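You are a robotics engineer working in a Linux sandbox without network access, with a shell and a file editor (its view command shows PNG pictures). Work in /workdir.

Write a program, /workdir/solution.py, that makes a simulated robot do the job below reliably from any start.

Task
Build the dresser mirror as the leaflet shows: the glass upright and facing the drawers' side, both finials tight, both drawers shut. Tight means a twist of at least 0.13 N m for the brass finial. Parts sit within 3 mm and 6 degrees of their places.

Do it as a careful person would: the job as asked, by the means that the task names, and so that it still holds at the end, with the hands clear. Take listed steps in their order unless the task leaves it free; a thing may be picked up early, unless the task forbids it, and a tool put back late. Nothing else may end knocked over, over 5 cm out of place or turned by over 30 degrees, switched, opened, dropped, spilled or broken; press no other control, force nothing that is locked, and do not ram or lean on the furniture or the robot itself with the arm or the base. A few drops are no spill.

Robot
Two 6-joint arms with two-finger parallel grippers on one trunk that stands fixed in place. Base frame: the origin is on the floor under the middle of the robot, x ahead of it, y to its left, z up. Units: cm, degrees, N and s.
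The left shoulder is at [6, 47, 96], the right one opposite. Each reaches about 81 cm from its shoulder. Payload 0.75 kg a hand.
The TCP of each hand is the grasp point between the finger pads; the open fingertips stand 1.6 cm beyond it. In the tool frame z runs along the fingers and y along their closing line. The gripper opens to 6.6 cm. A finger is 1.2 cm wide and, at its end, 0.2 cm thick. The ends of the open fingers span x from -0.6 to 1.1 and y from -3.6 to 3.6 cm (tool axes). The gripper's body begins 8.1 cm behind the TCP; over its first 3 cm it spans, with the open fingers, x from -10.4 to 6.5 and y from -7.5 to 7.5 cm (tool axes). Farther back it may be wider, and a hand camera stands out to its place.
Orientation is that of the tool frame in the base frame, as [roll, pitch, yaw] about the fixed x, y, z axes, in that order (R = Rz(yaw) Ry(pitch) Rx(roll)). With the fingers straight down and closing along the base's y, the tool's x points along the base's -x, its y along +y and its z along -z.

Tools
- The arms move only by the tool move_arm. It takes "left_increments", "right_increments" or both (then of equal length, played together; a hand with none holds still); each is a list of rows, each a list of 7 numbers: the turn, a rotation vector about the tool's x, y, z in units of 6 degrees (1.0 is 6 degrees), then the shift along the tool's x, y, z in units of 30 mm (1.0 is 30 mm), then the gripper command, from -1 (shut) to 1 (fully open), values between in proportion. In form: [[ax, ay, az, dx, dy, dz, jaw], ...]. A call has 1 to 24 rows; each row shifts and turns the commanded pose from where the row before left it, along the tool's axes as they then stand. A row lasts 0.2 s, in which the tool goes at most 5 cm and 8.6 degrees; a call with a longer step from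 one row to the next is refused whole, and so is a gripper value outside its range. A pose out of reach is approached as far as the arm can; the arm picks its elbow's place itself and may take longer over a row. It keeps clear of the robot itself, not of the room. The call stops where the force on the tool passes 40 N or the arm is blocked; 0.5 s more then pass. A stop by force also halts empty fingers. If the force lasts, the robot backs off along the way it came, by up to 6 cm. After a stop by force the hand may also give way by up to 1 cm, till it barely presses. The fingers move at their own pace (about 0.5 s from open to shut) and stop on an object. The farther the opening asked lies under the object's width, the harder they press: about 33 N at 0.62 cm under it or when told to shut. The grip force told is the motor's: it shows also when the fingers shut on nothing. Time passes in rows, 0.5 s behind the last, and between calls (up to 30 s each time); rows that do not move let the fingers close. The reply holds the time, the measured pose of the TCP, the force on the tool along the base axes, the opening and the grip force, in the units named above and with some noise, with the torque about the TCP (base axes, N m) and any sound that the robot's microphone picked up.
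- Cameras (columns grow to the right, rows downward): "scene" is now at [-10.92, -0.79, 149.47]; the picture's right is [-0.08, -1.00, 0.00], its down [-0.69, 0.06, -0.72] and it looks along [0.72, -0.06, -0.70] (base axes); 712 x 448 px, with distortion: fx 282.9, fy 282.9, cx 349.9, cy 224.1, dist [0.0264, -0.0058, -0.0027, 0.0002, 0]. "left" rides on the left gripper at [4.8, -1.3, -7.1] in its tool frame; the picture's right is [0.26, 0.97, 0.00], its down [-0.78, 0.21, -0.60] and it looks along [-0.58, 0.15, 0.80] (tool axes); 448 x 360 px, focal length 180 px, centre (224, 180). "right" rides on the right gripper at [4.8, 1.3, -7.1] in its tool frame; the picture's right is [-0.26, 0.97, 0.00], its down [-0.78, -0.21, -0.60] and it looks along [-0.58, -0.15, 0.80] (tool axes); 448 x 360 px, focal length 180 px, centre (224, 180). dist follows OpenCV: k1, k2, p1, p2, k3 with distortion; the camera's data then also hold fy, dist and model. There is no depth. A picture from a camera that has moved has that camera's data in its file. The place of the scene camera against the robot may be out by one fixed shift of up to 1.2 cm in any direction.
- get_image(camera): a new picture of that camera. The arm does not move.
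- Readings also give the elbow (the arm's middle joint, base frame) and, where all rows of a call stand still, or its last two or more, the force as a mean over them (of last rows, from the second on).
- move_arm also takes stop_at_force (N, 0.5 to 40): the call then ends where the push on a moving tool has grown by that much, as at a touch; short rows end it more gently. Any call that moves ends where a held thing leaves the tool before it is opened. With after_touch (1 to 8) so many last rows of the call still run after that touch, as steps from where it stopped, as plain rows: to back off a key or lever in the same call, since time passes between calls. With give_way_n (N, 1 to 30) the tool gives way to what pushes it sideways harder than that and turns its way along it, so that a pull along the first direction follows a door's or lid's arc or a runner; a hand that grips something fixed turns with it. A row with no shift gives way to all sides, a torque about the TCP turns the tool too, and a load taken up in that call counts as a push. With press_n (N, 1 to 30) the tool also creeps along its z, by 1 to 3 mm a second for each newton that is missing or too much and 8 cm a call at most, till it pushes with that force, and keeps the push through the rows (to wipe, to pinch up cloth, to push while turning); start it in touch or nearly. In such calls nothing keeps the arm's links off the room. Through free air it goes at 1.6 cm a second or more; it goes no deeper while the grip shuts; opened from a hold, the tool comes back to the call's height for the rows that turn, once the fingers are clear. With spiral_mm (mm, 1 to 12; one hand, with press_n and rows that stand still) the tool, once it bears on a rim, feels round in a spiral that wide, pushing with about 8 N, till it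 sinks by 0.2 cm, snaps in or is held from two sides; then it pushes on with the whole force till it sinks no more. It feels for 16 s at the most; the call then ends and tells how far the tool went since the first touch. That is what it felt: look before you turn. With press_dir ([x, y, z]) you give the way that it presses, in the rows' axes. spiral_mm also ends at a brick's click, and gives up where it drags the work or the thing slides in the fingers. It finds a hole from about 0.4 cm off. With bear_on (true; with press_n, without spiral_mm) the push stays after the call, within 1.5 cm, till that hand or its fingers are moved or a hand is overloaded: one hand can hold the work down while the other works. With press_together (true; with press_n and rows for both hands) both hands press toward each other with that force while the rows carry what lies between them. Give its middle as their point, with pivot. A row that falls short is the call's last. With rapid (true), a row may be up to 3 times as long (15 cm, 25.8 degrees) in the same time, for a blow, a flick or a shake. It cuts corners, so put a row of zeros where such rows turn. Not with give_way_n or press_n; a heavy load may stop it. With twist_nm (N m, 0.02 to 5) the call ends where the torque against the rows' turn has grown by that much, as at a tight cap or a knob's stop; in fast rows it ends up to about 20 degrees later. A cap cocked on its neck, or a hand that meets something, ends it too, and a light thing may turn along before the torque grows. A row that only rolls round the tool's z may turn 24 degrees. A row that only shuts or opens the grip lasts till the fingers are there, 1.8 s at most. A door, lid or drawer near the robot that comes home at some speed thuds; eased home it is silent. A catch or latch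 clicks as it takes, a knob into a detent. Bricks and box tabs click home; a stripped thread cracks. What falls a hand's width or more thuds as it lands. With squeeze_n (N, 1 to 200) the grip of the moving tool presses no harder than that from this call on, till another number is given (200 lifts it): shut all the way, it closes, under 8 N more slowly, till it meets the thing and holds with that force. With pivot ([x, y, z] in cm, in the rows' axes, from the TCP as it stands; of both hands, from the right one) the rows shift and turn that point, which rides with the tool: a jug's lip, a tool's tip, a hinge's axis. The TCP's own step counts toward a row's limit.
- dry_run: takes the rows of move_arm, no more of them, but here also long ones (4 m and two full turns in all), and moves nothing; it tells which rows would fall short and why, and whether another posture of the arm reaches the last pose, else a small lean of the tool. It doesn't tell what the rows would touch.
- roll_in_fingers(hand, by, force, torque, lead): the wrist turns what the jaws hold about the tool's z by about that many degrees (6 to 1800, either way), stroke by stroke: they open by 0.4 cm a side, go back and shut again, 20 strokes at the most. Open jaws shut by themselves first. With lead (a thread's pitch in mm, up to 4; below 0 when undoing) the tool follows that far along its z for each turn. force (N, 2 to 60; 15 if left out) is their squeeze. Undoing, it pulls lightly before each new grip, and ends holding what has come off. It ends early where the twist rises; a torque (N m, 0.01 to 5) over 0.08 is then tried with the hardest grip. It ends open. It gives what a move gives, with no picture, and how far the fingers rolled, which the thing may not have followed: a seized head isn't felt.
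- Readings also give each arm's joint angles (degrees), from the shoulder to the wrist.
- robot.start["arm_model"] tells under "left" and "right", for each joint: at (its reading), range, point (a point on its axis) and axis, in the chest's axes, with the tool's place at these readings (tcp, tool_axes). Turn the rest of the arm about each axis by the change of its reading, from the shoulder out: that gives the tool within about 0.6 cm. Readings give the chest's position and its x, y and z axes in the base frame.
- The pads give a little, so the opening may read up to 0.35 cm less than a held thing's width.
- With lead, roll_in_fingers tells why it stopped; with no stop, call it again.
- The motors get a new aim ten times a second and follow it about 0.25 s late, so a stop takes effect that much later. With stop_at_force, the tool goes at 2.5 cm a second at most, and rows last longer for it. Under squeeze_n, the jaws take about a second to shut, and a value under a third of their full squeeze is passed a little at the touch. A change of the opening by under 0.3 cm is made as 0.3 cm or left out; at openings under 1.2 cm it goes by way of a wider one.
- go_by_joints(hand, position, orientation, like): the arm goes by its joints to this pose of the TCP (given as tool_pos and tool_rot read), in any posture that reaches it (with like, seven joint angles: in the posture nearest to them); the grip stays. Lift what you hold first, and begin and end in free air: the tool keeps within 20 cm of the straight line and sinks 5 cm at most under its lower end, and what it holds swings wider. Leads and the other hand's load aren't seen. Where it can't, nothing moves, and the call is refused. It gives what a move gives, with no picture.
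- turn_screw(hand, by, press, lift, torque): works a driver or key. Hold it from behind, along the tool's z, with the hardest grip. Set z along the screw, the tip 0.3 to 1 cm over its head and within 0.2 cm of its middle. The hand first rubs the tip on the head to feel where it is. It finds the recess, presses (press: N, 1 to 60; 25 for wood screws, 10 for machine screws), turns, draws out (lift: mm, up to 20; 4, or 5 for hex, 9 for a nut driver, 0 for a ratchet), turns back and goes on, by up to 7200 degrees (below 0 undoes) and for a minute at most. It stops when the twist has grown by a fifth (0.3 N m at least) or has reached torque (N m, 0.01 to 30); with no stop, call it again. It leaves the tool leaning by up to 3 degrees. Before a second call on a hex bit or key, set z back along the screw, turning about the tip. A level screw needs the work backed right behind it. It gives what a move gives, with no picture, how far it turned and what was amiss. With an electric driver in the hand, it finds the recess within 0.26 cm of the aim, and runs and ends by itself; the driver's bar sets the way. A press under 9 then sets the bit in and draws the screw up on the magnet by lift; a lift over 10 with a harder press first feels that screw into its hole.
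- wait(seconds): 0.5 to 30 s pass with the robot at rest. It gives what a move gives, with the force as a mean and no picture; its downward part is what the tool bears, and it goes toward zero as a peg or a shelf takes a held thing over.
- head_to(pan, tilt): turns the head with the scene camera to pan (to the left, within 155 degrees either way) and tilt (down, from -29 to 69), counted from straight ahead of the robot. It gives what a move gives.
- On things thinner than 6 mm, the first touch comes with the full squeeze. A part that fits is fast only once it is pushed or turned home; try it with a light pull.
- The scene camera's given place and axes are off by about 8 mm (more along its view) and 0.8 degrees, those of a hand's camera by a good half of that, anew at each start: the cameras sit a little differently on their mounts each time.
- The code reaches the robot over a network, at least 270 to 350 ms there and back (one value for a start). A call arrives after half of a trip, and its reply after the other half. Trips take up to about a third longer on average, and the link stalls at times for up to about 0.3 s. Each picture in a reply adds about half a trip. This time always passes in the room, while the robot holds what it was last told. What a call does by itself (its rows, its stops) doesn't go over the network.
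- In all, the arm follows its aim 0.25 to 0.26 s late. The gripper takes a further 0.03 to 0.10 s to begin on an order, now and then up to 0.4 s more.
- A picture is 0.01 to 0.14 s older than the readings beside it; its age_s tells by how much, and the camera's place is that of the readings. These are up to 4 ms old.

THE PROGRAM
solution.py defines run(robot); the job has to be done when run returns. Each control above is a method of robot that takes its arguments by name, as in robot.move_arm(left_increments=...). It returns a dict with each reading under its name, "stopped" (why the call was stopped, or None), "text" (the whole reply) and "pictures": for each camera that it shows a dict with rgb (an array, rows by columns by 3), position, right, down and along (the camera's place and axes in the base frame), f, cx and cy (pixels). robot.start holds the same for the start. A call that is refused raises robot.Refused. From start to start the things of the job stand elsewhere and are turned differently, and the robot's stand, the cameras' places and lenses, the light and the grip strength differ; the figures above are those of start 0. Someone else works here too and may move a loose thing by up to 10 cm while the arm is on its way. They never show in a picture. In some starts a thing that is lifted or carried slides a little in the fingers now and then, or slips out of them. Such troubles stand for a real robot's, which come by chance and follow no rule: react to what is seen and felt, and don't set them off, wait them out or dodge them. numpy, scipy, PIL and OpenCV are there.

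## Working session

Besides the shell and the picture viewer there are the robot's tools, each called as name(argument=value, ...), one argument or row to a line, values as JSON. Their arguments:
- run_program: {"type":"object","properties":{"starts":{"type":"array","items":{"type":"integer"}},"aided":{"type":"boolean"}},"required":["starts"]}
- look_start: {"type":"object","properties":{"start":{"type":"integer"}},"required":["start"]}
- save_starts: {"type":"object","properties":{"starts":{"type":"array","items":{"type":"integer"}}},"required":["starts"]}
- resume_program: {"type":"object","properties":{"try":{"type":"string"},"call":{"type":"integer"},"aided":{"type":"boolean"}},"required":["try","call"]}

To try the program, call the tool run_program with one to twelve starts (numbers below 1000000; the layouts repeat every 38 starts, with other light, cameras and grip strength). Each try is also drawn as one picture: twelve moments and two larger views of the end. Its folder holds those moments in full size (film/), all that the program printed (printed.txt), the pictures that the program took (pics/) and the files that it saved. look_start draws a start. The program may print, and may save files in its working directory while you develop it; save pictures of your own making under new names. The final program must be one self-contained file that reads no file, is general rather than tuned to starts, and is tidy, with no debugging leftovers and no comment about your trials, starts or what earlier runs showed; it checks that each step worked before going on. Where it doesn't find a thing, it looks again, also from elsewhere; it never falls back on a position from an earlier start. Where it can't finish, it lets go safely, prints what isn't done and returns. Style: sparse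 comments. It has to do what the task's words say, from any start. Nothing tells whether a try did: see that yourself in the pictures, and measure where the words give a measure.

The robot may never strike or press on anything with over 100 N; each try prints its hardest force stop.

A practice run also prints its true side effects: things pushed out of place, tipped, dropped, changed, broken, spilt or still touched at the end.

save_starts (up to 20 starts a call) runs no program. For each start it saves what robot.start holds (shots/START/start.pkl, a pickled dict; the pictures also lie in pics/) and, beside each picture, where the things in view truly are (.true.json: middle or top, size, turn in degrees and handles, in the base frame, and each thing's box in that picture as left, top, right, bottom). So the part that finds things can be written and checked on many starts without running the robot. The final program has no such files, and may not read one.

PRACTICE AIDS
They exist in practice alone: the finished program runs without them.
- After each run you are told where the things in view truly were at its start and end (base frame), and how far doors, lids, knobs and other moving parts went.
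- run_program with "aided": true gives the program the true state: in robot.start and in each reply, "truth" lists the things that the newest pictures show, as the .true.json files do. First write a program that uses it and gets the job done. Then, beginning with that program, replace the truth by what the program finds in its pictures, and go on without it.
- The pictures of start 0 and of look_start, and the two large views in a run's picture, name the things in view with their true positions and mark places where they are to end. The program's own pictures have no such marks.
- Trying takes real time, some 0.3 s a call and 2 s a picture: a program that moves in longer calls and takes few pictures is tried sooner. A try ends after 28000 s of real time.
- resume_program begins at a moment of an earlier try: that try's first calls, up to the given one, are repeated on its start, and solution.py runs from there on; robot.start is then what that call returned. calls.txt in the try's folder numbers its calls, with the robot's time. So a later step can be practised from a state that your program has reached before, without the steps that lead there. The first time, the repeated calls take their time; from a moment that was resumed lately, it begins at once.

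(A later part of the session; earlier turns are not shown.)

```bash
cd /workdir/dev; cat src/e_vision.py src/f_belief.py src/g_arm.py
```

```text
# ---------------------------------------------------------------- pictures

DIRECTIONS = 12
GREY, RED, BUFF, YELLOW, ANY = range(5)
HUE = np.array([ANY, RED, BUFF, YELLOW, GREY, BUFF, RED, ANY, GREY])


def soft_step(x):
    return 0.5 + 0.5 * np.tanh(x)


class Picture:
    def __init__(self, data):
        self.rgb, self.f = data["rgb"], data["f"]
        self.centre = np.array([data["cx"], data["cy"]]) - 0.5
        self.told = pose(frame(data["along"], data["right"]), data["position"])
        self.height, self.width = self.rgb.shape[:2]
        if "dist" in data:
            lens, ideal = [np.array([[self.f, 0, self.centre[0]], [0, fy, self.centre[1]], [0, 0, 1]])
                           for fy in (data["fy"], self.f)]
            maps = cv2.initUndistortRectifyMap(lens, data["dist"], None, ideal, (self.width, self.height), cv2.CV_32F)
            self.rgb = cv2.remap(self.rgb, *maps, cv2.INTER_CUBIC, borderMode=cv2.BORDER_REPLICATE)
        self.smooth = cv2.GaussianBlur(self.rgb.astype(np.float32), (0, 0), 0.6)
        self.edge_maps, self.hues = self.oriented_edges(), None

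    def sort_colours(self, white):
        """How likely each pixel is grey, red, buff or yellow, given the colour of the grey board."""
        L = np.log(cv2.GaussianBlur(self.smooth, (0, 0), 0.5) / np.float32(white) + 0.04)
        a, b = L[..., 0] - L[..., 1], L[..., 1] - L[..., 2]
        angle = np.arctan2(a, b) / DEG
        red, yellow = soft_step((angle - 43) / 4), soft_step((24.5 - angle) / 3)
        vivid = soft_step((a + b - 0.32 + 0.1 * red) / 0.08)
        self.hues = np.array([1 - vivid, vivid * red, vivid * (1 - red - yellow), vivid * yellow, 0 * a])

    def contrast(self, uv, inward, hue):
        """How much more of the hue lies just inside each edge point than just outside."""
        return self.hues[(hue, *self.pixels(uv + 1.6 * inward))] - self.hues[(hue, *self.pixels(uv - 1.6 * inward))]

    def evidence(self, uv, direction, inward, hue):
        return self.edge_maps[(direction, *self.pixels(uv))] + 0.4 * self.contrast(uv, inward, hue)

    def oriented_edges(self):
        """For each direction, how clearly an edge with that normal passes each pixel, from 0 to 1."""
        gx, gy = [cv2.Sobel(self.smooth, cv2.CV_32F, *d, scale=1 / 8) for d in ((1, 0), (0, 1))]
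        level = (cv2.blur(self.smooth.mean(2), (5, 5)) + 30) ** 2
        xx, xy, yy = [cv2.GaussianBlur((a * b).sum(2), (0, 0), 0.8) / level for a, b in ((gx, gx), (gx, gy), (gy, gy))]
        maps = []
        for k in range(DIRECTIONS):
            c, s = math.cos(k * math.pi / DIRECTIONS), math.sin(k * math.pi / DIRECTIONS)
            across = c * c * xx + 2 * c * s * xy + s * s * yy
            v = np.maximum(across - 4 * (xx + yy - across), 0)
            maps.append(cv2.GaussianBlur(v / (v + 0.08 ** 2), (0, 0), 1.0))
        return np.array(maps)

    def project(self, camera, points):
        local = apply(inv(camera), points)
        return local[..., :2] / np.maximum(local[..., 2:], 0.5) * self.f + self.centre

    def rays(self, camera, uv):
        d = np.column_stack([(uv - self.centre) / self.f, np.ones(len(uv))])
        return d / np.linalg.norm(d, axis=1, keepdims=True) @ camera[:3, :3].T

    def contains(self, uv, margin=4):
        return ((uv > margin) & (uv < (self.width - 1 - margin, self.height - 1 - margin))).all(-1)

    def pixels(self, uv):
        """Row and column indices."""
        return (np.clip(uv[..., 1] + 0.5, 0, self.height - 1).astype(int),
                np.clip(uv[..., 0] + 0.5, 0, self.width - 1).astype(int))

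    def pixel_jacobian(self, camera, points):
        """How each point's pixel moves with a twist of the point: points x 2 x 6."""
        local = apply(inv(camera), points)
        depth = local[:, 2, None, None]
        g = self.f / depth * np.concatenate([np.tile(np.eye(2), (len(local), 1, 1)), -local[:, :2, None] / depth], 2)
        g = g @ camera[:3, :3].T
        return np.concatenate([g, np.cross(points[:, None], g)], 2)

    def nearest_edge(self, uv, normal, hue, spread):
        """Offset along each inward normal to the likeliest edge in the picture, and its weight from 0 to 1."""
        reach = math.ceil(2.5 * spread) + 1
        steps = np.arange(-reach, reach + 0.1, 0.5)
        line = uv[:, None] + steps[:, None] * normal[:, None]
        tangent = normal[:, None, ::-1] * (1, -1)
        colours = np.mean([cv2.remap(self.smooth, (line + a * tangent).astype(np.float32), None, cv2.INTER_LINEAR,
                                     borderMode=cv2.BORDER_REPLICATE) for a in (-1.2, 0, 1.2)], axis=0)
        level = ndimage.uniform_filter1d(colours.mean(2), 9, axis=1)[:, 1:-1] + 30
        slope = np.linalg.norm(colours[:, 2:] - colours[:, :-2], axis=2) / level
        before, here, after, steps = slope[:, :-2], slope[:, 1:-1], slope[:, 2:], steps[2:-2]
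        weight = ((here >= before) & (here > after)) * here ** 2 / (here ** 2 + 0.1 ** 2)
        contrast = self.contrast(line[:, 2:-2], normal[:, None], hue[:, None])
        weight = weight * np.exp(-0.5 * (steps / spread) ** 2) * np.clip(0.5 + contrast, 0, 1)
        best = np.arange(len(uv)), weight.argmax(1)
        fraction = (before - after)[best] / np.minimum((before - 2 * here + after)[best], -1e-6)
        return steps[best[1]] + 0.25 * np.clip(fraction, -1, 1), weight[best]


class Outline:
    """The visible edge points of item number k among the placed shapes."""

    def __init__(self, picture, camera, items, k):
        shape, T = items[k]
        eye = camera[:3, 3]
        i = shape.outline(apply(inv(T), eye))
        points = apply(T, shape.points[i])
        uv = picture.project(camera, points)
        tangent = picture.project(camera, points + 0.02 * shape.tangents[i] @ T[:3, :3].T) - uv
        tangent /= np.linalg.norm(tangent, axis=1, keepdims=True) + 1e-9
        ok = picture.contains(uv) & ((points - eye) @ camera[:3, 2] > 1)
        i, uv, distance = i[ok], uv[ok], np.linalg.norm(points[ok] - eye, axis=1)
        normal = tangent[ok, ::-1] * (-1, 1)
        rays = picture.rays(camera, np.vstack([uv + a * normal for a in (-0.4, 0.4, -3, 3)]))
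        depth, material, facing, owner = [a.reshape(4, len(i), *a.shape[1:]) for a in cast(items, eye, rays)]
        slack = 0.08 + 2.5 * distance / picture.f + 0.3 * ~shape.sharp[i]
        inner = (owner[:2] == k) & (np.abs(depth[:2] - distance) < slack)
        own = inner.any(0) & (depth[:2].min(0) > distance - slack)
        silhouette = material[0] != material[1]
        if shape.solids[0].material == ROBOT:
            ok = own & silhouette
        else:
            crease = ((facing[0] * facing[1]).sum(1) < 0.75) | (np.abs(depth[0] - depth[1]) > 2 * slack)
            ok = own & (silhouette | crease) & (material != ROBOT).all(0)
        direction = np.round(np.arctan2(normal[:, 1], normal[:, 0]) / math.pi * DIRECTIONS).astype(int) % DIRECTIONS
        cell = np.column_stack([np.floor(uv / 2), direction // 3])
        ok = np.flatnonzero(ok)[np.unique(cell[ok], axis=0, return_index=True)[1]]
        self.points, self.direction = shape.points[i[ok]], direction[ok]
        self.normal = np.where(inner[1, ok, None], normal[ok], -normal[ok])
        self.clearness = np.where(silhouette[ok], 1, 0.3)
        hues = HUE[material[:2, ok]]
        self.hue = np.where(hues[0] == hues[1], ANY, np.where(inner[1, ok], hues[1], hues[0]))


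# ---------------------------------------------------------------- what is known, and how well

def spread6(cm, degrees):
    return np.concatenate([np.broadcast_to(cm, 3), np.broadcast_to(degrees, 3) * DEG])


class Belief:
    """Joint covariance of the nodes, which keep their own means."""

    def __init__(self):
        self.P, self.nodes = np.zeros((0, 0)), []

    def enrol(self, node, sd):
        n = len(self.P)
        self.P = np.pad(self.P, (0, len(sd)))
        self.P[n:, n:] = np.diag(np.square(sd))
        self.nodes.append(node)
        return slice(n, n + len(sd))

    def save(self):
        return self.P.copy(), [node.mean for node in self.nodes]

    def restore(self, saved, step=None):
        self.P = saved[0].copy()
        for node, mean in zip(self.nodes, saved[1]):
            node.mean = mean
            if step is not None:
                node.nudge(step[node.slot])

    def remap(self, slot, rows, noise=0):
        """The errors in slot become rows times all errors, plus new noise."""
        F = np.eye(len(self.P))
        F[slot] = rows
        self.P = F @ self.P @ F.T
        self.P[slot, slot] += noise

    def select(self, slot):
        return np.eye(len(self.P))[slot]


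class Frame:
    """An uncertain pose on a parent, or in the base frame."""

    def __init__(self, belief, parent, mean, sd):
        self.belief, self.parent, self.mean = belief, parent, mean
        self.slot = belief.enrol(self, sd)

    def pose(self):
        return self.parent.pose() @ self.mean if self.parent else self.mean

    def jacobian(self):
        own = adjoint(self.pose()) @ self.belief.select(self.slot)
        return own + self.parent.jacobian() if self.parent else own

    def nudge(self, d):
        self.mean = self.mean @ pose(rot(d[3:]), d[:3])

    def attach(self, parent):
        T = self.pose()
        self.belief.remap(self.slot, adjoint(inv(T)) @ (self.jacobian() - parent.jacobian()))
        self.parent, self.mean = parent, inv(parent.pose()) @ T

    def turn_over(self, T):
        """Takes T, a pose in which the thing looks the same, for its pose."""
        step = inv(self.pose()) @ T
        self.belief.remap(self.slot, adjoint(inv(step)) @ self.belief.select(self.slot))
        self.mean = self.mean @ step

    def loosen(self, sd, axes=np.eye(4), keep=np.ones(6)):
        """Adds doubt along axes given in the frame itself; where keep is 0 the old doubt is dropped."""
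        A = adjoint(axes)
        rows = A @ np.diag(keep) @ adjoint(inv(axes)) @ self.belief.select(self.slot)
        self.belief.remap(self.slot, rows, A @ np.diag(np.square(sd)) @ A.T)

    def reset(self, parent, mean, sd, axes=np.eye(4)):
        self.parent, self.mean = parent, mean
        self.loosen(sd, axes, np.zeros(6))


class Joints:
    """An arm's true tool pose: its readings plus lasting and passing errors of the joints."""

    LASTING = np.radians([1.3, 0.4, 0.6, 2.8, 1.0, 2.5])
    PASSING = np.radians([0.12, 0.12, 0.2, 0.25, 0.25, 0.25])

    def __init__(self, belief, side):
        self.belief, self.side, self.mean, self.read = belief, side, np.zeros(12), None
        self.slot = belief.enrol(self, np.concatenate([self.LASTING, self.PASSING]))

    def error(self):
        return self.mean[:6] + self.mean[6:]

    def angles(self):
        return self.read + self.error()

    def pose(self):
        return forward(self.side, self.angles())

    def jacobian(self):
        return np.tile(screws(self.side, self.angles()), 2) @ self.belief.select(self.slot)

    def nudge(self, d):
        self.mean = self.mean + d

    def take_reading(self, q):
        if self.read is not None:
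            fade = math.exp(-posture_change(q, self.read) / (60 * DEG))
            keep = np.repeat([1, fade], 6)
            noise = np.concatenate([np.zeros(6), self.PASSING ** 2 * (1 - fade ** 2)])
            self.belief.remap(self.slot, keep[:, None] * self.belief.select(self.slot), np.diag(noise))
            self.mean = self.mean * keep
        self.read = q


Support = collections.namedtuple("Support", "share amount merit")


class Fit:
    """Moves the belief to where the outlines of some frames lie on the edges of one picture."""

    def __init__(self, picture, camera, placed, frames):
        self.picture, self.camera, self.placed, self.belief = picture, camera, placed, camera.belief
        self.saved, self.frames, self.support = self.belief.save(), frames, {}
        self.step = np.zeros(len(self.belief.P))
        self.trace()
        if self.outlines and self.search():
            self.trace()
        for spread in (2.0, 1.3, 0.9):
            self.refine(spread)
        self.trace()
        for spread in (0.9, 0.7, 0.7):
            information = self.refine(spread)
        P = self.belief.P @ np.linalg.inv(np.eye(len(self.step)) + information @ self.belief.P)
        self.belief.P = (P + P.T) / 2

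    def undo(self):
        self.belief.restore(self.saved)

    def trace(self):
        frames, items = self.placed()
        C = self.camera.pose()
        found = {f: Outline(self.picture, C, items, frames.index(f)) for f in self.frames}
        self.outlines = {f: o for f, o in found.items() if len(o.points) >= 8}

    def linearise(self, f):
        C, points = self.camera.pose(), apply(f.pose(), self.outlines[f].points)
        return (points, self.picture.project(C, points), self.picture.pixel_jacobian(C, points),
                f.jacobian() - self.camera.jacobian())

    def search(self):
        """Random search along the directions in which the doubt moves the outlines by a pixel or more."""
        rng = np.random.default_rng(0)
        values, vectors = np.linalg.eigh(self.belief.P)
        root = vectors * np.sqrt(np.maximum(values, 0))
        shares = np.sqrt([len(o.points) for o in self.outlines.values()])
        columns = []
        for (f, o), share in zip(self.outlines.items(), shares / shares.sum()):
            _, uv, G, D = self.linearise(f)
            i = rng.permutation(len(uv))[:int(300 * share) + 1]
            columns.append((uv[i], G[i] @ D @ root, o.direction[i], o.normal[i], o.hue[i]))
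        uv, A, *kind = [np.concatenate(c) for c in zip(*columns)]
        squares, axes = np.linalg.eigh(np.tensordot(A, A, ((0, 1), (0, 1))) / len(uv))
        if squares[-1] < 1.2 ** 2:
            return False
        axes = axes.T[-8:][squares[-8:] > 0.4 ** 2]
        A = A @ axes.T

        def score(z):
            return self.picture.evidence(uv + np.tensordot(z, A, (1, 2)), *kind).mean(1) - 0.004 * (z ** 2).sum(1)

        z = 1.2 * rng.normal(size=(4000, len(axes)))
        for width in (0.4, 0.25, 0.15, 0.08, 0.04):
            z = z[np.argsort(-score(z))[:40]]
            z = np.vstack([z, np.repeat(z, 30, 0) + width * rng.normal(size=(1200, len(axes)))])
        self.step = root @ axes.T @ z[score(z).argmax()]
        self.belief.restore(self.saved, self.step)
        return True

    def refine(self, spread):
        n, C = len(self.step), self.camera.pose()
        information, pull, self.support = np.zeros((n, n)), np.zeros(n), {}
        for f, o in self.outlines.items():
            points, uv, G, D = self.linearise(f)
            J = np.column_stack([np.einsum("ni,nij->nj", o.normal, G), o.clearness == 1])
            offset, weight = self.picture.nearest_edge(uv, o.normal, o.hue, spread)
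            self.support[f] = Support(np.average(weight > 0.1, weights=o.clearness), o.clearness.sum(),
                                      (self.picture.evidence(uv, o.direction, o.normal, o.hue) - 0.3).sum())
            JW = J.T * weight / (1 + (1.5 * offset / spread) ** 2) / spread ** 2
            # The edges of one part share their errors, in pose and in thickness, so many points add little.
            middle = points.mean(0)
            pixel = norm(middle - C[:3, 3]) / self.picture.f
            shared, D = 0.3 * np.eye(7), np.vstack([D, np.zeros(n)])
            shared[:6, :6] = adjoint(pose(C[:3, :3], middle)) * spread6(pixel * np.array([0.2, 0.2, 0.7]), 0.15)
            damping = np.linalg.inv(np.eye(7) + JW @ J @ shared @ shared.T)
            information += D.T @ damping @ JW @ J @ D
            pull += D.T @ damping @ JW @ (offset + J @ D @ self.step)
        P = self.belief.P
        self.step = P @ np.linalg.solve(np.eye(n) + information @ P, pull)
        self.belief.restore(self.saved, self.step)
        return information


# ---------------------------------------------------------------- moving the arms

SAG = np.radians([0, 0.48, 0.3, 1.5, 0.8, 0])
FRICTION = np.radians([0.12, 0.32, 0.3, 0.13, 0.18, 0.1])
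LOAD_FRICTION = np.radians([0, 0.28, 0, 0, 0, 0])


class Trouble(Exception):
    """A step could not be planned or did not work."""


class Arm:
    """Steers one arm by true joint angles, making up for its sag and friction."""

    def __init__(self, world, name):
        self.world, self.name, self.side = world, name, SIDES[name]
        belief = world.belief
        self.joints = Joints(belief, self.side)
        self.camera = Frame(belief, self.joints, camera_mount(self.side), spread6(0.3, 0.45))
        self.fingers = {s: Frame(belief, self.joints, np.eye(4), spread6((0.001, 0.02, 0.001), 0.001)) for s in BOTH}
        self.aim, self.adrift, self.lead, self.trim = None, True, np.zeros(6), np.zeros((2, 6))
        self.jaw = self.opening = FULL_OPENING
        self.held = self.grasp = self.twist = None

    def take_reading(self, reply):
        R = Rotation.from_euler("xyz", reply[self.name + "_tool_rot"], degrees=True).as_matrix()
        coarse = np.radians(np.delete(reply[self.name + "_joint angles"], 2))
        fine = inverse(self.side, pose(R, reply[self.name + "_tool_pos"]))
        self.joints.take_reading(fine if np.abs(fine - coarse).max() < 1.5 * DEG else coarse)
        self.opening, self.twist = reply[self.name + "_grip_width"], -np.dot(reply[self.name + "_moment"], R[:, 2])
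        for s, finger in self.fingers.items():
            finger.mean = shift(y=s * self.opening / 2)
        if self.aim is None:
            self.aim = self.joints.read

    def angles(self):
        return self.joints.angles()

    def pose(self):
        return self.joints.pose()

    def hull(self, q):
        """Boxes round the arm and what it holds, at one or many sets of joint angles."""
        groups = [arm_boxes(self.side, q, max(self.opening, self.jaw))]
        if self.held:
            groups.append(moved(forward(self.side, q) @ self.held.mean, self.held.boxes))
        return joined(groups)

    def yielding(self, q):
        """How far each joint sags under gravity, and how far it trails for friction."""
        frames, S = links(self.side, q), screws(self.side, q)
        load = np.zeros(6)
        for joints, mass, point in ((2, 0.5, frames[2][:3, 3]), (3, 0.5, frames[3][:3, 3]),
                                    (6, 1.0, apply(frames[6], (0, 0, -10)))):
            load[:joints] -= mass / 30 * (S[2] + np.cross(S[3:].T, point)[:, 2])[:joints]
        return SAG * load, FRICTION + LOAD_FRICTION * np.abs(load)

    def rows_to(self, aim):
        """Rows that take the command to these joint angles."""
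        step = inv(forward(self.side, self.aim)) @ forward(self.side, aim)
        turned = rotvec(step[:3, :3])
        if norm(turned) > 8.4 * DEG or norm(step[:3, 3]) > 4.9:
            return self.rows_to((self.aim + aim) / 2) + self.rows_to(aim)
        self.aim = aim
        return [self.row(turned, step[:3, 3])]

    def row(self, turned=np.zeros(3), shifted=np.zeros(3)):
        return [*(turned / (6 * DEG)).tolist(), *(shifted / 3).tolist(), 2 * self.jaw / FULL_OPENING - 1]

    def play(self, rows, **options):
        """Returns why the rows were stopped, if they were."""
        return self.world.call("move_arm", **{self.name + "_increments": rows}, **options)["stopped"]

    def anchor(self):
        """Makes the command known again, as the one that keeps the arm where it is."""
        self.aim = self.joints.read - self.yielding(self.joints.read)[0] + self.trim.mean(0)
        self.lead, self.adrift = np.zeros(6), False
        T = forward(self.side, self.aim)
        with contextlib.suppress(self.world.robot.Refused):
            self.world.call("go_by_joints", hand=self.name, position=T[:3, 3].tolist(),
                            orientation=Rotation.from_matrix(T[:3, :3]).as_euler("xyz", degrees=True).tolist(),
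                            like=np.insert(np.degrees(self.aim), 2, 0).tolist())

    def follow(self, path, keep_lead=False):
        """Plays true joint angles, one set a row."""
        if self.adrift:
            self.anchor()
        rows, turning_point = [], self.joints.read
        self.trim *= math.exp(-posture_change(path[-1], self.angles()) / (90 * DEG))
        for q in np.asarray(path) - self.joints.error():
            if not keep_lead:
                moves = (np.abs(q - turning_point) > 0.05 * DEG) | ((q - turning_point) * self.lead > 0)
                self.lead = np.where(moves, np.sign(q - turning_point), self.lead)
                turning_point = np.where(moves, q, turning_point)
            sag, friction = self.yielding(q)
            rows += self.rows_to(q - sag + self.lead * friction + np.where(self.lead > 0, *self.trim))
        rows += self.rows_to(self.aim)
        for i in range(0, len(rows), 24):
            stopped = self.play(rows[i:i + 24])
            if stopped:
                self.adrift = True
                raise Trouble(f"the {self.name} arm was {stopped.split(';')[0]}")

    def learn(self, target, gain):
        """Remembers some of how far the joints have missed target in free air."""
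        miss = np.clip(target - self.angles(), -DEG, DEG)
        self.trim += gain * miss * np.where(np.array([self.lead > 0, self.lead <= 0]), 1, 0.5)

    def approach(self, target, direction, stroke):
        """Comes at joint angles along a direction. Every joint is led in, so that its friction pulls a known way."""
        back = np.linalg.solve(screws(self.side, target), np.append(-stroke * direction, np.zeros(3)))
        lead_in = np.where(back < 0, -1, 1) * np.maximum(0.45 * DEG - np.abs(back) / 2, 0)
        t = np.array([1, 0.8, 0.6, 0.45, 0.3, 0.18, 0.08, 0])
        path = target + np.outer(t, back) + np.outer(np.maximum(2 * t - 1, 0), lead_in)
        self.follow(np.vstack([self.paced([self.angles(), path[0]], 1.5, 5), path]))

    def paced(self, corners, cm=4.2, degrees=7.5):
        """Rows along straight pieces in joint space, starting and ending gently."""
        q = np.vstack([np.linspace(a, b, 12, endpoint=False) for a, b in zip(corners, corners[1:])] + [corners[-1]])
        T = forward(self.side, q)
        turned = Rotation.from_matrix((inv(T[:-1]) @ T[1:])[:, :3, :3]).magnitude()
        cost = np.max([np.linalg.norm(np.diff(T[:, :3, 3], axis=0), axis=1) / cm, turned / (degrees * DEG),
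                       np.abs(np.diff(q, axis=0)).max(1) / (1.5 * degrees * DEG)], axis=0)
        way = np.concatenate([[0], np.cumsum(cost + 1e-9)])
        count = math.ceil(way[-1] + 2.5)
        speed = np.minimum(1, np.minimum(np.arange(1, count + 1) / 3, np.arange(count, 0, -1) / 4))
        marks = np.cumsum(speed) / speed.sum() * way[-1]
        return np.column_stack([np.interp(marks, way, column) for column in q.T])

    def line(self, goal, cm=1.0, degrees=5.0, start=None):
        """Rows of true joint angles along the straight way to a tool pose."""
        start = self.pose() if start is None else start
        d = gap(start, goal)
        count = math.ceil(max(norm(d[:3]) / cm, norm(d[3:]) / (degrees * DEG), 1))
        marks = [*(np.arange(1, count + 1) - 0.35) / count, 1]
        path = inverse(self.side, np.array([nudged(start, d * t) for t in marks]))
        if np.isnan(path).any() or np.abs(np.diff(np.vstack([inverse(self.side, start), path]), axis=0)).max() > 1:
            raise Trouble(f"the {self.name} arm cannot reach along its way")
        return path

    def holds(self):
        return self.held is not None and self.opening > max(0.12, self.grasp.width - 0.7)

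    def set_jaw(self, opening):
        self.jaw, self.adrift = float(np.clip(opening, 0, FULL_OPENING)), True
        self.play([self.row()] * 2)

    def screw(self, angle, axis, step, torque):
        """Grips and rolls about an axis along the fingers, until the twist has grown by torque."""
        count, before = math.ceil(abs(angle) / step), self.angles()[5]
        self.jaw, self.adrift = 0.0, True
        stopped = self.play([self.row()] + [self.row(Z * angle / count)] * count, pivot=list(axis), twist_nm=torque)
        return (before - self.angles()[5]) * self.side, stopped

    def wind_back(self, angle, opening):
        """Opens, draws the fingers clear and rolls the empty hand."""
        count = math.ceil(abs(angle) / (23 * DEG) + 0.01)
        self.jaw, self.adrift = opening, True
        self.play([self.row()] * 2 + [self.row(shifted=-0.9 * Z)] * 2 + [self.row(Z * angle / count)] * count)
```

```bash
cd /workdir/dev; cat src/h_space.py src/i_world.py src/j_find.py
```

```text
# ---------------------------------------------------------------- room to move

FINGER_SPANS = [(-0.15, 0.92, 0, 0.3, 1.1, 1.9), (-0.45, 1.08, 0, 0.62, 0.3, 1.1), (-0.8, 1.28, 0, 1.07, -0.7, 0.3),
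                (-1.3, 1.55, 0.1, 1.7, -2, -0.7), (-1.9, 1.9, 0.25, 2.45, -3.5, -2), (-2.6, 2.7, 0.35, 3, -8.1, -3.5)]
SAFE_LOWER, SAFE_UPPER = np.radians([[-150, -90, 24, -165, 12, -167], [150, 66, 165, 165, 121, 167]])
LEVERS = np.array([55, 55, 45, 15, 22, 10])
REST = np.radians([-5, -25, 110, 0, 85, 0])
TRANSIT_GAP = 2.0


def boxes(spans, margin=0.0):
    """Poses of the middles, and half sizes, of boxes given as x0, x1, y0, y1, z0, z1."""
    spans = np.reshape(spans, (-1, 3, 2))
    return shifts(spans.mean(2)), np.abs(spans[..., 1] - spans[..., 0]) / 2 + margin


def boxes_of(shape, margin=0.0):
    return boxes([np.column_stack([s.corners.min(0), s.corners.max(0)]) for s in shape.solids if s.material != HOLE],
                 margin)


def moved(T, group, margin=0.0):
    return T[..., None, :, :] @ group[0], group[1] + margin


def joined(groups):
    return np.concatenate([g[0] for g in groups], axis=-3), np.concatenate([g[1] for g in groups])


FINGER_BOXES = {s: boxes(np.array(FINGER_SPANS) * (1, 1, s, s, 1, 1)) for s in BOTH}
PALM, FOREARM_HULL, UPPER_ARM_HULL = boxes(HAND_BOXES, 0.5), boxes(FOREARM_BOX, 1), boxes(UPPER_ARM_BOX, 1)
PLATFORM = boxes([-40, 19, -70, 70, 0, 85])


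def hand_boxes(T, opening):
    return joined([moved(T @ shifts(np.multiply.outer(opening, Y) * s / 2), FINGER_BOXES[s]) for s in BOTH]
                  + [moved(T, PALM)])


def arm_boxes(side, q, opening):
    frames = links(side, q)
    return joined([hand_boxes(frames[6], opening), moved(frames[3], FOREARM_HULL), moved(frames[1], UPPER_ARM_HULL)])


def separation(M, a, b):
    """Widest gap along a separating axis between boxes of half sizes a, placed at M, and boxes b at the origin."""
    R, t, span = M[:, :3, :3], M[:, :3, 3], np.abs(M[:, :3, :3])
    gaps = [np.abs(t) - b - np.einsum("nij,nj->ni", span, a),
            np.abs(np.einsum("ni,nij->nj", t, R)) - a - np.einsum("ni,nij->nj", b, span)]
    for i, j, k in ((0, 1, 2), (1, 2, 0), (2, 0, 1)):
        across = (np.abs(t[:, k, None] * R[:, j] - t[:, j, None] * R[:, k])
                  - b[:, j, None] * span[:, k] - b[:, k, None] * span[:, j]
                  - a[:, (1, 2, 0)] * span[:, i][:, (2, 0, 1)] - a[:, (2, 0, 1)] * span[:, i][:, (1, 2, 0)])
        gaps.append((across - 1e-3) / np.sqrt(np.maximum(1 - R[:, i] ** 2, 1e-9)))
    return np.hstack(gaps).max(1)


def clearance(moving, fixed, cap=TRANSIT_GAP + 0.5):
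    """Least gap to the fixed boxes for each placing of the moving ones, up to cap; negative where they overlap."""
    (A, a), (B, b) = moving, fixed
    shape, A, to_b = A.shape[:-3], A.reshape(-1, len(a), 4, 4), inv(B)
    least = np.full(len(A), float(cap))
    for first in range(0, len(A), 200):
        local = A[first:first + 200, :, :3, 3] @ to_b[:, :3, :3].reshape(-1, 3).T + to_b[:, :3, 3].ravel()
        outside = np.maximum(np.abs(local.reshape(-1, len(a), len(b), 3)) - b, 0)
        n, m, k = np.nonzero(np.einsum("...i,...i", outside, outside) < (np.linalg.norm(a, axis=1)[:, None] + cap) ** 2)
        np.minimum.at(least, first + n, separation(to_b[k] @ A[first + n, m], a[m], b[k]))
    return least.reshape(shape)


def strain(q):
    """How awkward the postures are; infinite where they are out of bounds."""
    room = np.nan_to_num(np.minimum(q - SAFE_LOWER, SAFE_UPPER - q), nan=-1) / DEG
    cost = (np.maximum(1 - room / (20, 12, 25, 40, 20, 15), 0) ** 2).sum(-1)
    return np.where(room.min(-1) >= 0, cost, np.inf)


def travel(a, b):
    return np.linalg.norm((a - b) * LEVERS, axis=-1)


def route(arm, goal, fixed, room=TRANSIT_GAP):
    """Corners of a free way through joint space from where the arm is; a narrow one if there is no other."""
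    side, start, rng = arm.side, arm.angles(), arm.world.rng
    ends = np.array([start, goal])
    raised = [inverse(side, shift(z=h) @ forward(side, ends)) for h in (4, 10, 18)]
    drawn_back = [ends + np.radians([0, -a, b, 0, 0, 0]) for a, b in ((12, 0), (25, 10), (40, 35))]
    scattered = start + rng.random((40, 6)) * (goal - start) + np.radians(rng.normal((0, -20, 10, 0, 0, 0), 20, (40, 6)))
    nodes = np.vstack([*raised, *drawn_back, REST, scattered])
    nodes = nodes[np.isfinite(strain(nodes))]
    nodes = np.vstack([ends, nodes[clearance(arm.hull(nodes), fixed) >= room]])
    tight = clearance(arm.hull(ends), fixed)
    lengths, free = travel(nodes[:, None], nodes) + 8, set()

    def is_free(a, b):
        q = np.linspace(nodes[a], nodes[b], math.ceil(lengths[a, b] / 1.5))
        needed = np.minimum((tight - 0.25 + 0.12 * travel(q[:, None], ends)).min(1), room)
        return (clearance(arm.hull(q), fixed) >= needed).all()

    while True:
        toward_goal = csgraph.dijkstra(lengths, indices=1, return_predecessors=True)[1]
        if toward_goal[0] < 0 and room > 0.7:
            return route(arm, goal, fixed, 0.65 * room)
        if toward_goal[0] < 0:
            raise Trouble(f"the {arm.name} arm has no free way")
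        way = [0]
        while way[-1] != 1:
            way.append(toward_goal[way[-1]])
        for a, b in zip(way, way[1:]):
            if (a, b) not in free and not is_free(a, b):
                lengths[a, b] = lengths[b, a] = np.inf
                break
            free.add((a, b))
        else:
            return nodes[way]


def viewpoint(arm, points, distance, fixed, slope=65, unlike=()):
    """Joint angles from which the arm's camera sees the points, if possible not along the given directions."""
    centre, mount = points.mean(0), arm.camera.mean
    gaze = inv(pose(frame(mount[:3, :3] @ (0, -0.42, 1), X), mount[:3, 3]))
    azimuth, dip, roll, far = [a.ravel() for a in np.meshgrid(
        np.arange(0, 360, 22.5) * DEG, np.radians([20, 35, 50, 65, 80]), np.arange(0, 360, 45) * DEG, (1, 1.3, 1.7))]
    eyes = shift(*centre) @ spins(2, azimuth) @ spins(1, 90 * DEG + dip) @ shifts(np.outer(-far * distance, Z))
    q = inverse(arm.side, eyes @ spins(2, roll) @ gaze)
    cost = strain(q) + np.nan_to_num(travel(q, arm.angles())) / 150 + ((dip / DEG - slope) / 35) ** 2 + 2 * np.log(far)
    for direction in unlike:
        cost += 3 * np.abs(eyes[:, :3, 2] @ direction) ** 4
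    order = np.argsort(cost)[:min(400, np.isfinite(cost).sum())]
    order = order[clearance(arm.hull(q[order]), fixed) >= TRANSIT_GAP][:40]
    if not len(order):
        raise Trouble(f"the {arm.name} arm has no place to look from")
    items = arm.world.placed(without=arm)[1]
    for i in order:
        rays = points - eyes[i, :3, 3]
        length = np.linalg.norm(rays, axis=1)
        cost[i] += 5 * np.mean(cast(items, eyes[i, :3, 3], rays / length[:, None])[0] < length - 1.8)
    return q[order[cost[order].argmin()]]


# ---------------------------------------------------------------- the scene

TABLE_SPAN, LEAFLET_SPAN = (-82, 77, -20.4, 60, -4, -BOARD_THICKNESS), (-58, 5, 23, 48, -1, 27)
TABLE_SHAPE = Shape(box(*TABLE_SPAN, TABLE), 50)
BOARD_HEIGHT = 74.9
# How a fitted part can move: its play, the height about which it turns, and the way in which it is free.
PLAY = {"upright": (spread6((0.04, 0.04, 0.04), (0.12, 0.12, 1.2)), 0, []),
        "mirror": (spread6((0.15, 0.08, 0.06), (3, 0.2, 0.4)), PIN_Z, [3]),
        "rail": (spread6((0.09, 0.09, 0.05), (0.5, 0.2, 0.4)), 0, []),
        "finial": (spread6((0.08, 0.08, 0.15), 0.7), 0, [2]),
        "drawer": (spread6((0.1, 0.4, 0.06), (1, 0.5, 1)), 0, [1])}


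class Part(Frame):
    def __init__(self, belief, kind):
        super().__init__(belief, None, np.eye(4), np.zeros(6))
        self.kind, self.shape, self.boxes = kind, SHAPES[kind], boxes_of(SHAPES[kind])
        self.centre = (self.shape.low + self.shape.high) / 2
        self.known = self.seen = self.doubted = self.fitted = self.done = False
        self.seat, self.attempts, self.turns = None, 0, 0
        self.failures = np.zeros((2, len(GRASPS[kind].tool) if kind in GRASPS else 0))

    def middle(self):
        return apply(self.pose(), self.centre)

    def hull(self, margin=0.0):
        return moved(self.pose(), self.boxes, margin)

    def landmarks(self):
        return apply(self.pose(), [s.centre for s in self.shape.solids])


class World:
    """The robot's readings and pictures, and all that follows from them."""

    def __init__(self, robot):
        self.robot, self.belief, self.rng = robot, Belief(), np.random.default_rng(0)
        self.arms = [Arm(self, name) for name in SIDES]
        self.head = Frame(self.belief, None, np.eye(4), spread6((0.7, 0.7, 1.0), 0.7))
        self.head_told = np.eye(4)
        self.board = Part(self.belief, "board")
        kinds = ["plinth", "mirror", "upright", "upright", "rail", "drawer", "drawer", "finial", "finial"]
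        self.parts = [Part(self.belief, kind) for kind in kinds]
        self.plinth, self.mirror, self.rail = self.parts[0], self.parts[1], self.parts[4]
        self.white = {}
        for arm in self.arms:
            arm.take_reading(robot.start)

    def call(self, name, **arguments):
        reply = getattr(self.robot, name)(**arguments)
        for arm in self.arms:
            if arm.name + "_tool_pos" in reply:
                arm.take_reading(reply)
        return reply

    def of_kind(self, kind):
        return [p for p in self.parts if p.kind == kind]

    def known(self):
        return [p for p in [self.board] + self.parts if p.known]

    def other(self, arm):
        return self.arms[arm is self.arms[0]]

    def obstacles(self, arm=None, but=()):
        """Boxes of the furniture and the parts; given an arm, without what it holds and with the other arm."""
        groups = [PLATFORM] + [p.hull() for p in self.known() if p not in but and not (arm and p is arm.held)]
        if self.board.known:
            groups.append(moved(self.board.pose(), boxes([TABLE_SPAN, LEAFLET_SPAN])))
        if arm:
            other = self.other(arm)
            groups.append(moved(np.eye(4), other.hull(other.angles()), 1.5))
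        return joined(groups)

    def placed(self, without=None):
        """All that pictures can show: the frames, and beside them their shapes with poses."""
        pairs = [(p, (p.shape, p.pose())) for p in self.known()]
        if self.board.known:
            pairs.append((None, (TABLE_SHAPE, self.board.pose())))
        for arm in self.arms:
            if arm is not without:
                frames = links(arm.side, arm.angles())
                pairs += [(None, (HAND_SHAPE, frames[6])), (None, (FOREARM_SHAPE, frames[3]))]
                for s, finger in arm.fingers.items():
                    T = frames[6] @ finger.mean
                    pairs += [(finger, (FINGERS[s], T)), (None, (KNUCKLES[s], T))]
        return tuple(map(list, zip(*pairs)))

    def shoot(self, arm=None):
        """A new picture from that arm's camera, or from the head's."""
        name = arm.name if arm else "scene"
        picture = Picture(self.call("get_image", camera=name)["pictures"][name])
        picture.camera = arm.camera if arm else self.head
        if not arm:
            self.head.mean = picture.told @ inv(self.head_told) @ self.head.mean
            self.head_told = picture.told
        self.balance(picture)
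        return picture

    def balance(self, picture):
        """Sorts the picture's colours, with the board as the measure of grey."""
        C = picture.camera.pose()
        uv = np.mgrid[6:picture.width:12, 6:picture.height:12].reshape(2, -1).T
        material = cast(self.placed()[1], C[:3, 3], picture.rays(C, uv))[1]
        colours = picture.smooth[picture.pixels(uv[material == BOARD])]
        white = self.white.get(picture.camera, np.array([101.0, 105.0, 95.0]))
        tint = np.log((colours + 4) / white)
        colours = colours[np.ptp(tint, axis=1) < 0.25]
        if len(colours) >= 30:
            white = self.white[picture.camera] = np.median(colours, axis=0)
        picture.sort_colours(white)

    def fit(self, picture, frames):
        return Fit(picture, picture.camera, self.placed, frames)

    def holder(self, part):
        return next((arm for arm in self.arms if arm.held is part), None)

    def unsettle(self, part, scale):
        """Allows for the ways in which the part may have moved."""
        if self.holder(part):
            pinch = inv(part.mean) @ shift(*self.holder(part).grasp.pinch)
            part.loosen(scale * spread6((0.25, 0.05, 0.25), (1, 3, 1)), pinch)
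        elif part.fitted:
            play, pivot, free = PLAY[part.kind]
            axes, keep = shift(z=pivot), np.isin(range(6), free)
            offset = gap(np.eye(4), inv(part.seat @ axes) @ part.mean @ axes) * keep
            part.mean = part.seat @ axes @ nudged(np.eye(4), offset) @ inv(axes)
            part.loosen(play * np.where(keep, scale, max(scale, 1)), axes, keep)
        else:
            level_axes = inv(part.pose()) @ shift(*part.middle())
            part.loosen(scale * spread6((0.3, 0.3, 0.01), (0.05, 0.05, 10 / norm(part.shape.high - part.centre))), level_axes)

    def fit_all(self, picture):
        frames, support = self.known(), collections.defaultdict(lambda: Support(1, 0, 0))
        while True:
            fit = self.fit(picture, frames)
            poor = [f for f, s in fit.support.items() if s.share < 0.5]
            if not poor:
                support.update(fit.support)
                return support
            fit.undo()
            worst = min(poor, key=lambda f: fit.support[f].share)
            frames.remove(worst)
            support[worst] = fit.support[worst]

    def absorb(self, picture):
        """Updates the belief from all known parts in the picture; returns how well it bears out each."""
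        before, support = self.belief.save(), self.fit_all(picture)
        for part in sorted(self.parts, key=lambda p: -support[p].amount):
            prior = before
            for scale in (1, 3):
                if support[part].share > 0.8 or support[part].amount < 25:
                    break
                after = self.belief.save()
                self.belief.restore(prior)
                self.unsettle(part, scale)
                loosened, trial = self.belief.save(), self.fit_all(picture)
                if trial[part].share > max(support[part].share + 0.08, 0.62) and trial[part].merit > support[part].merit:
                    before, support = loosened, trial
                else:
                    self.belief.restore(after)
        return support


# ---------------------------------------------------------------- finding things

def resting(kind, *turns):
    """The shape turned about x or y by so many degrees, set down on z = 0 with its middle over the origin."""
    shape, poses = SHAPES[kind], []
    for steps in turns:
        T = np.eye(4)
        for axis, degrees in zip((X, Y, X), steps):
            T = turn(axis, degrees * DEG) @ T
        middle = apply(T, (shape.low + shape.high) / 2)
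        poses.append(shift(-middle[0], -middle[1], -apply(T, shape.corners)[:, 2].min()) @ T)
    return np.array(poses)


RESTS = {"plinth": np.eye(4)[None],
         "upright": resting("upright", (0, -90), (0, 90), (90, 0), (-90, 0)),
         "mirror": resting("mirror", (0, 0), (-90, 0), (90, 0)),
         "rail": resting("rail", (0, 0), (103, 0)),
         "drawer": resting("drawer", (0, 0), (183, 0), (0, 90, -3), (0, -90, -3), (-90, 0)),
         "finial": resting("finial", (0, -90), (0, 0))}
FIXTURES = {"mirror": [shift(*BLOCKS)],
            "upright": [shift(-15.85, y, 1.9) @ turn(Y, -90 * DEG) for y in (-5, -11)]}
RIMMED_BOARD = Shape(box(-37, 37, -16, 16, -1, 0, BOARD) + box(-45, 45, -20, 23, -1.1, -1, TABLE), 50)


class Skin:
    """Points spread over what can be seen of a shape, with their normals and hues."""

    def __init__(self, shape, count=260):
        rng, hits, shots = np.random.default_rng(0), [], 60
        centre, radius = (shape.low + shape.high) / 2, norm(shape.high - shape.low) / 2
        for R in Rotation.random(shots, random_state=0).as_matrix():
            rays = np.column_stack([rng.uniform(-0.01, 0.01, (150, 2)), np.ones(150)]) @ R.T
            eye = centre - 100 * radius * R[:, 2]
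            depth, material, normal, _ = cast([(shape, np.eye(4))], eye, rays)
            hits.append(np.column_stack([eye + depth[:, None] * rays, normal, HUE[material]])[material != NOTHING])
        hits = rng.permutation(np.vstack(hits))
        self.area = 16 * radius ** 2 * len(hits) / (150 * shots) / count
        self.points, self.normals, self.hues = hits[:count, :3], hits[:count, 3:6], hits[:count, 6].astype(int)


SKINS = {kind: Skin(RIMMED_BOARD, 900) if kind == "board" else Skin(shape) for kind, shape in SHAPES.items()}


class Leftover:
    """The colours in a picture that the known things do not account for."""

    def __init__(self, world, picture):
        self.picture, self.camera = picture, picture.camera.pose()
        uv = np.mgrid[1:picture.height + 1:3, 1:picture.width + 1:3][::-1]
        depth, material = [a.reshape(uv.shape[1:]) for a in
                           cast(world.placed()[1], self.camera[:3, 3], picture.rays(self.camera, uv.reshape(2, -1).T))[:2]]
        self.depth = np.kron(depth, np.ones((3, 3)))
        self.gain = picture.hues - 0.5
        self.gain[ANY] = 0
        for hue in (RED, BUFF, YELLOW):
            expected = cv2.dilate(np.kron(HUE[material] == hue, np.ones((3, 3), np.uint8)), np.ones((4, 4)))
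            self.gain[hue][(expected[:picture.height, :picture.width] > 0) & (self.gain[hue] > 0)] = 0

    def score(self, skin, poses):
        """Pixels of the right hue, less those of a wrong one, that a shape would cover at each pose."""
        local = inv(self.camera) @ poses
        points, normals = apply(local, skin.points), skin.normals @ np.swapaxes(local[:, :3, :3], 1, 2)
        depth = np.maximum(points[..., 2], 1)
        uv = points[..., :2] / depth[..., None] * self.picture.f + self.picture.centre
        pixels = self.picture.pixels(uv)
        size = np.maximum(-np.einsum("nki,nki->nk", points, normals), 0) * self.picture.f ** 2 / depth ** 3
        seen = self.picture.contains(uv, 0) & (depth > 1) & (np.linalg.norm(points, axis=2) < self.depth[pixels] + 1)
        return 2 * skin.area * (size * seen * self.gain[(skin.hues, *pixels)]).sum(1)


def climb(score, states, widths, rng, keep):
    """Hill climbing from the best of the states; returns them from the best down, with their scores."""
    states = states[np.argsort(-score(states))[:keep]]
    for scale in (1, 0.7, 0.5, 0.3, 0.2, 0.1):
        trials = states[:, None] + scale * np.asarray(widths) * rng.normal(size=(len(states), 14, len(widths)))
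        trials[:, 0] = states
        scores = score(trials.reshape(-1, len(widths))).reshape(len(states), -1)
        states = trials[np.arange(len(states)), scores.argmax(1)]
    order = np.argsort(-scores.max(1))
    return states[order], scores.max(1)[order]


def ground_poses(states):
    """Poses on a level from x, y, z and heading."""
    return shifts(states[..., :3]) @ spins(2, states[..., 3])


def find_board(world, picture):
    leftover, board = Leftover(world, picture), world.board
    states = world.rng.uniform((30, -40, BOARD_HEIGHT, -115 * DEG), (75, 40, BOARD_HEIGHT, -65 * DEG), (1500, 4))
    best = climb(lambda s: leftover.score(SKINS["board"], ground_poses(s)), states, (2, 3, 0, 0.06), world.rng, 12)[0][0]
    board.reset(None, ground_poses(best), spread6((1.2, 1.2, 0.3), (0.1, 0.1, 1.5)))
    board.known = True
    world.balance(picture)
    fit = world.fit(picture, [board])
    board.known = board in fit.support and fit.support[board].share > 0.6
    if not board.known:
        fit.undo()
    return board.known


def level(world, part, points):
    """Height in the board's frame of what bears the part at these places of that frame."""
    on_board = (np.abs(points[..., :2]) < (37, 16)).all(-1)
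    height = np.where(on_board, 0, -BOARD_THICKNESS)
    if part.kind == "upright":
        height = np.where((np.abs(points[..., :2] - (-24, -8)) < 5.5).all(-1), 0.8, height)
    if world.plinth.known:
        local = apply(inv(world.plinth.pose()) @ world.board.pose(), points[..., :3] * (1, 1, 0))
        height = np.where((np.abs(local[..., :2]) < (11.2, 5.2)).all(-1), PLINTH_TOP, height)
    return height


def likely_places(world, part, leftovers, rest, near):
    """A few distinct states, in the board's frame, where the part at that rest covers colours left over."""
    skin, B, rng = SKINS[part.kind], world.board.pose(), world.rng
    hue = YELLOW if part.kind == "finial" else RED
    marks, seeds = apply(rest, skin.points[skin.hues == hue]), []
    for leftover in leftovers:
        uv = np.argwhere(leftover.gain[hue] > 0.2)[:, ::-1]
        if len(uv):
            C, yaw = inv(B) @ leftover.camera, rng.uniform(-math.pi, math.pi, 1200)
            rays = leftover.picture.rays(C, rng.choice(uv, 1200))
            mark = (spins(2, yaw)[:, :3, :3] @ rng.choice(marks, 1200)[..., None])[..., 0]
            mark[::8, 2] += PLINTH_TOP
            spots = C[:3, 3] + rays * ((mark[:, 2] - C[2, 3]) / np.minimum(rays[:, 2], -0.01))[:, None] - mark
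            seeds.append(np.column_stack([spots, yaw]))
    states = np.vstack(seeds or [np.zeros((0, 4))])
    ok = (np.abs(states[:, :2] - (0, 2)) < (62, 22)).all(1)
    if near is not None:
        ok &= np.linalg.norm(states[:, :2] - apply(inv(B), near)[:2], axis=1) < 18
    if not ok.any():
        return []

    def score(s):
        s[:, 2] = level(world, part, s)
        return sum(leftover.score(skin, B @ ground_poses(s) @ rest) for leftover in leftovers)

    size = norm(part.shape.high - part.shape.low)
    states, scores = climb(score, states[ok], (0.3 + size / 25, 0.3 + size / 25, 0, 0.1 + 1.5 / size), rng, 50)
    states[:, 2], distinct = level(world, part, states), []
    for state in states[scores > max(0.35 * scores[0], 8)]:
        if all(norm(state[:2] - s[:2]) > 1 + size / 10 or abs(math.sin(state[3] - s[3])) > 0.4 for s in distinct):
            distinct.append(state)
    return distinct[:3]


def try_place(world, part, T, doubt, pictures):
    """Puts the part at T on the board and fits it to the pictures; returns their support for it."""
    middle = apply(T, part.centre)
    part.reset(world.board, T, doubt, inv(T) @ shift(*middle))
    part.known, supports = True, []
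    for picture in pictures:
        supports += world.fit(picture, [part]).support.values()
    shares, amounts, merits = np.reshape(supports, (-1, 3)).T
    return Support(shares @ amounts / max(amounts.sum(), 1), amounts.sum(), merits.sum())


FLAT, ASKEW = spread6((0.4, 0.4, 0.03), (0.2, 0.2, 4)), spread6((0.5, 0.5, 0.5), (7, 7, 5))


def find(world, part, pictures, near=None, share=0.68):
    """Searches pictures that were all taken from where the cameras are now."""
    part.known, saved, trials = False, world.belief.save(), []
    leftovers = [Leftover(world, picture) for picture in pictures]

    def consider(poses, doubt, enough=0.8):
        for T in poses:
            support = try_place(world, part, T, doubt, pictures)
            colour = sum(leftover.score(SKINS[part.kind], part.pose()[None])[0] for leftover in leftovers)
            world.belief.restore(saved)
            part.known = False
            trials.append((support.merit * (colour > 8 and support.amount > 15), support.share, T, doubt))
        trials.sort(key=lambda t: -t[0])
        return bool(trials) and trials[0][0] > 0 and trials[0][1] > enough

    def ends_swapped(states, rest):
        return [ground_poses(s + (0, 0, 0, a)) @ rest for s in states for a in (0, math.pi)[:1 + (part.kind != "rail")]]

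    if not consider(FIXTURES.get(part.kind, []), FLAT, 0.68):
        for i, rest in enumerate(RESTS[part.kind]):
            good = consider(ends_swapped(likely_places(world, part, leftovers, rest, near), rest), FLAT)
            if good and i == 0 and not part.seen:
                break
        else:
            consider([t[2] for t in trials[:3]], ASKEW)
    world.trials = trials
    if trials and trials[0][0] > 0 and trials[0][1] > share:
        try_place(world, part, *trials[0][2:], pictures)
        part.seen, part.doubted = True, False
    return part.known
```

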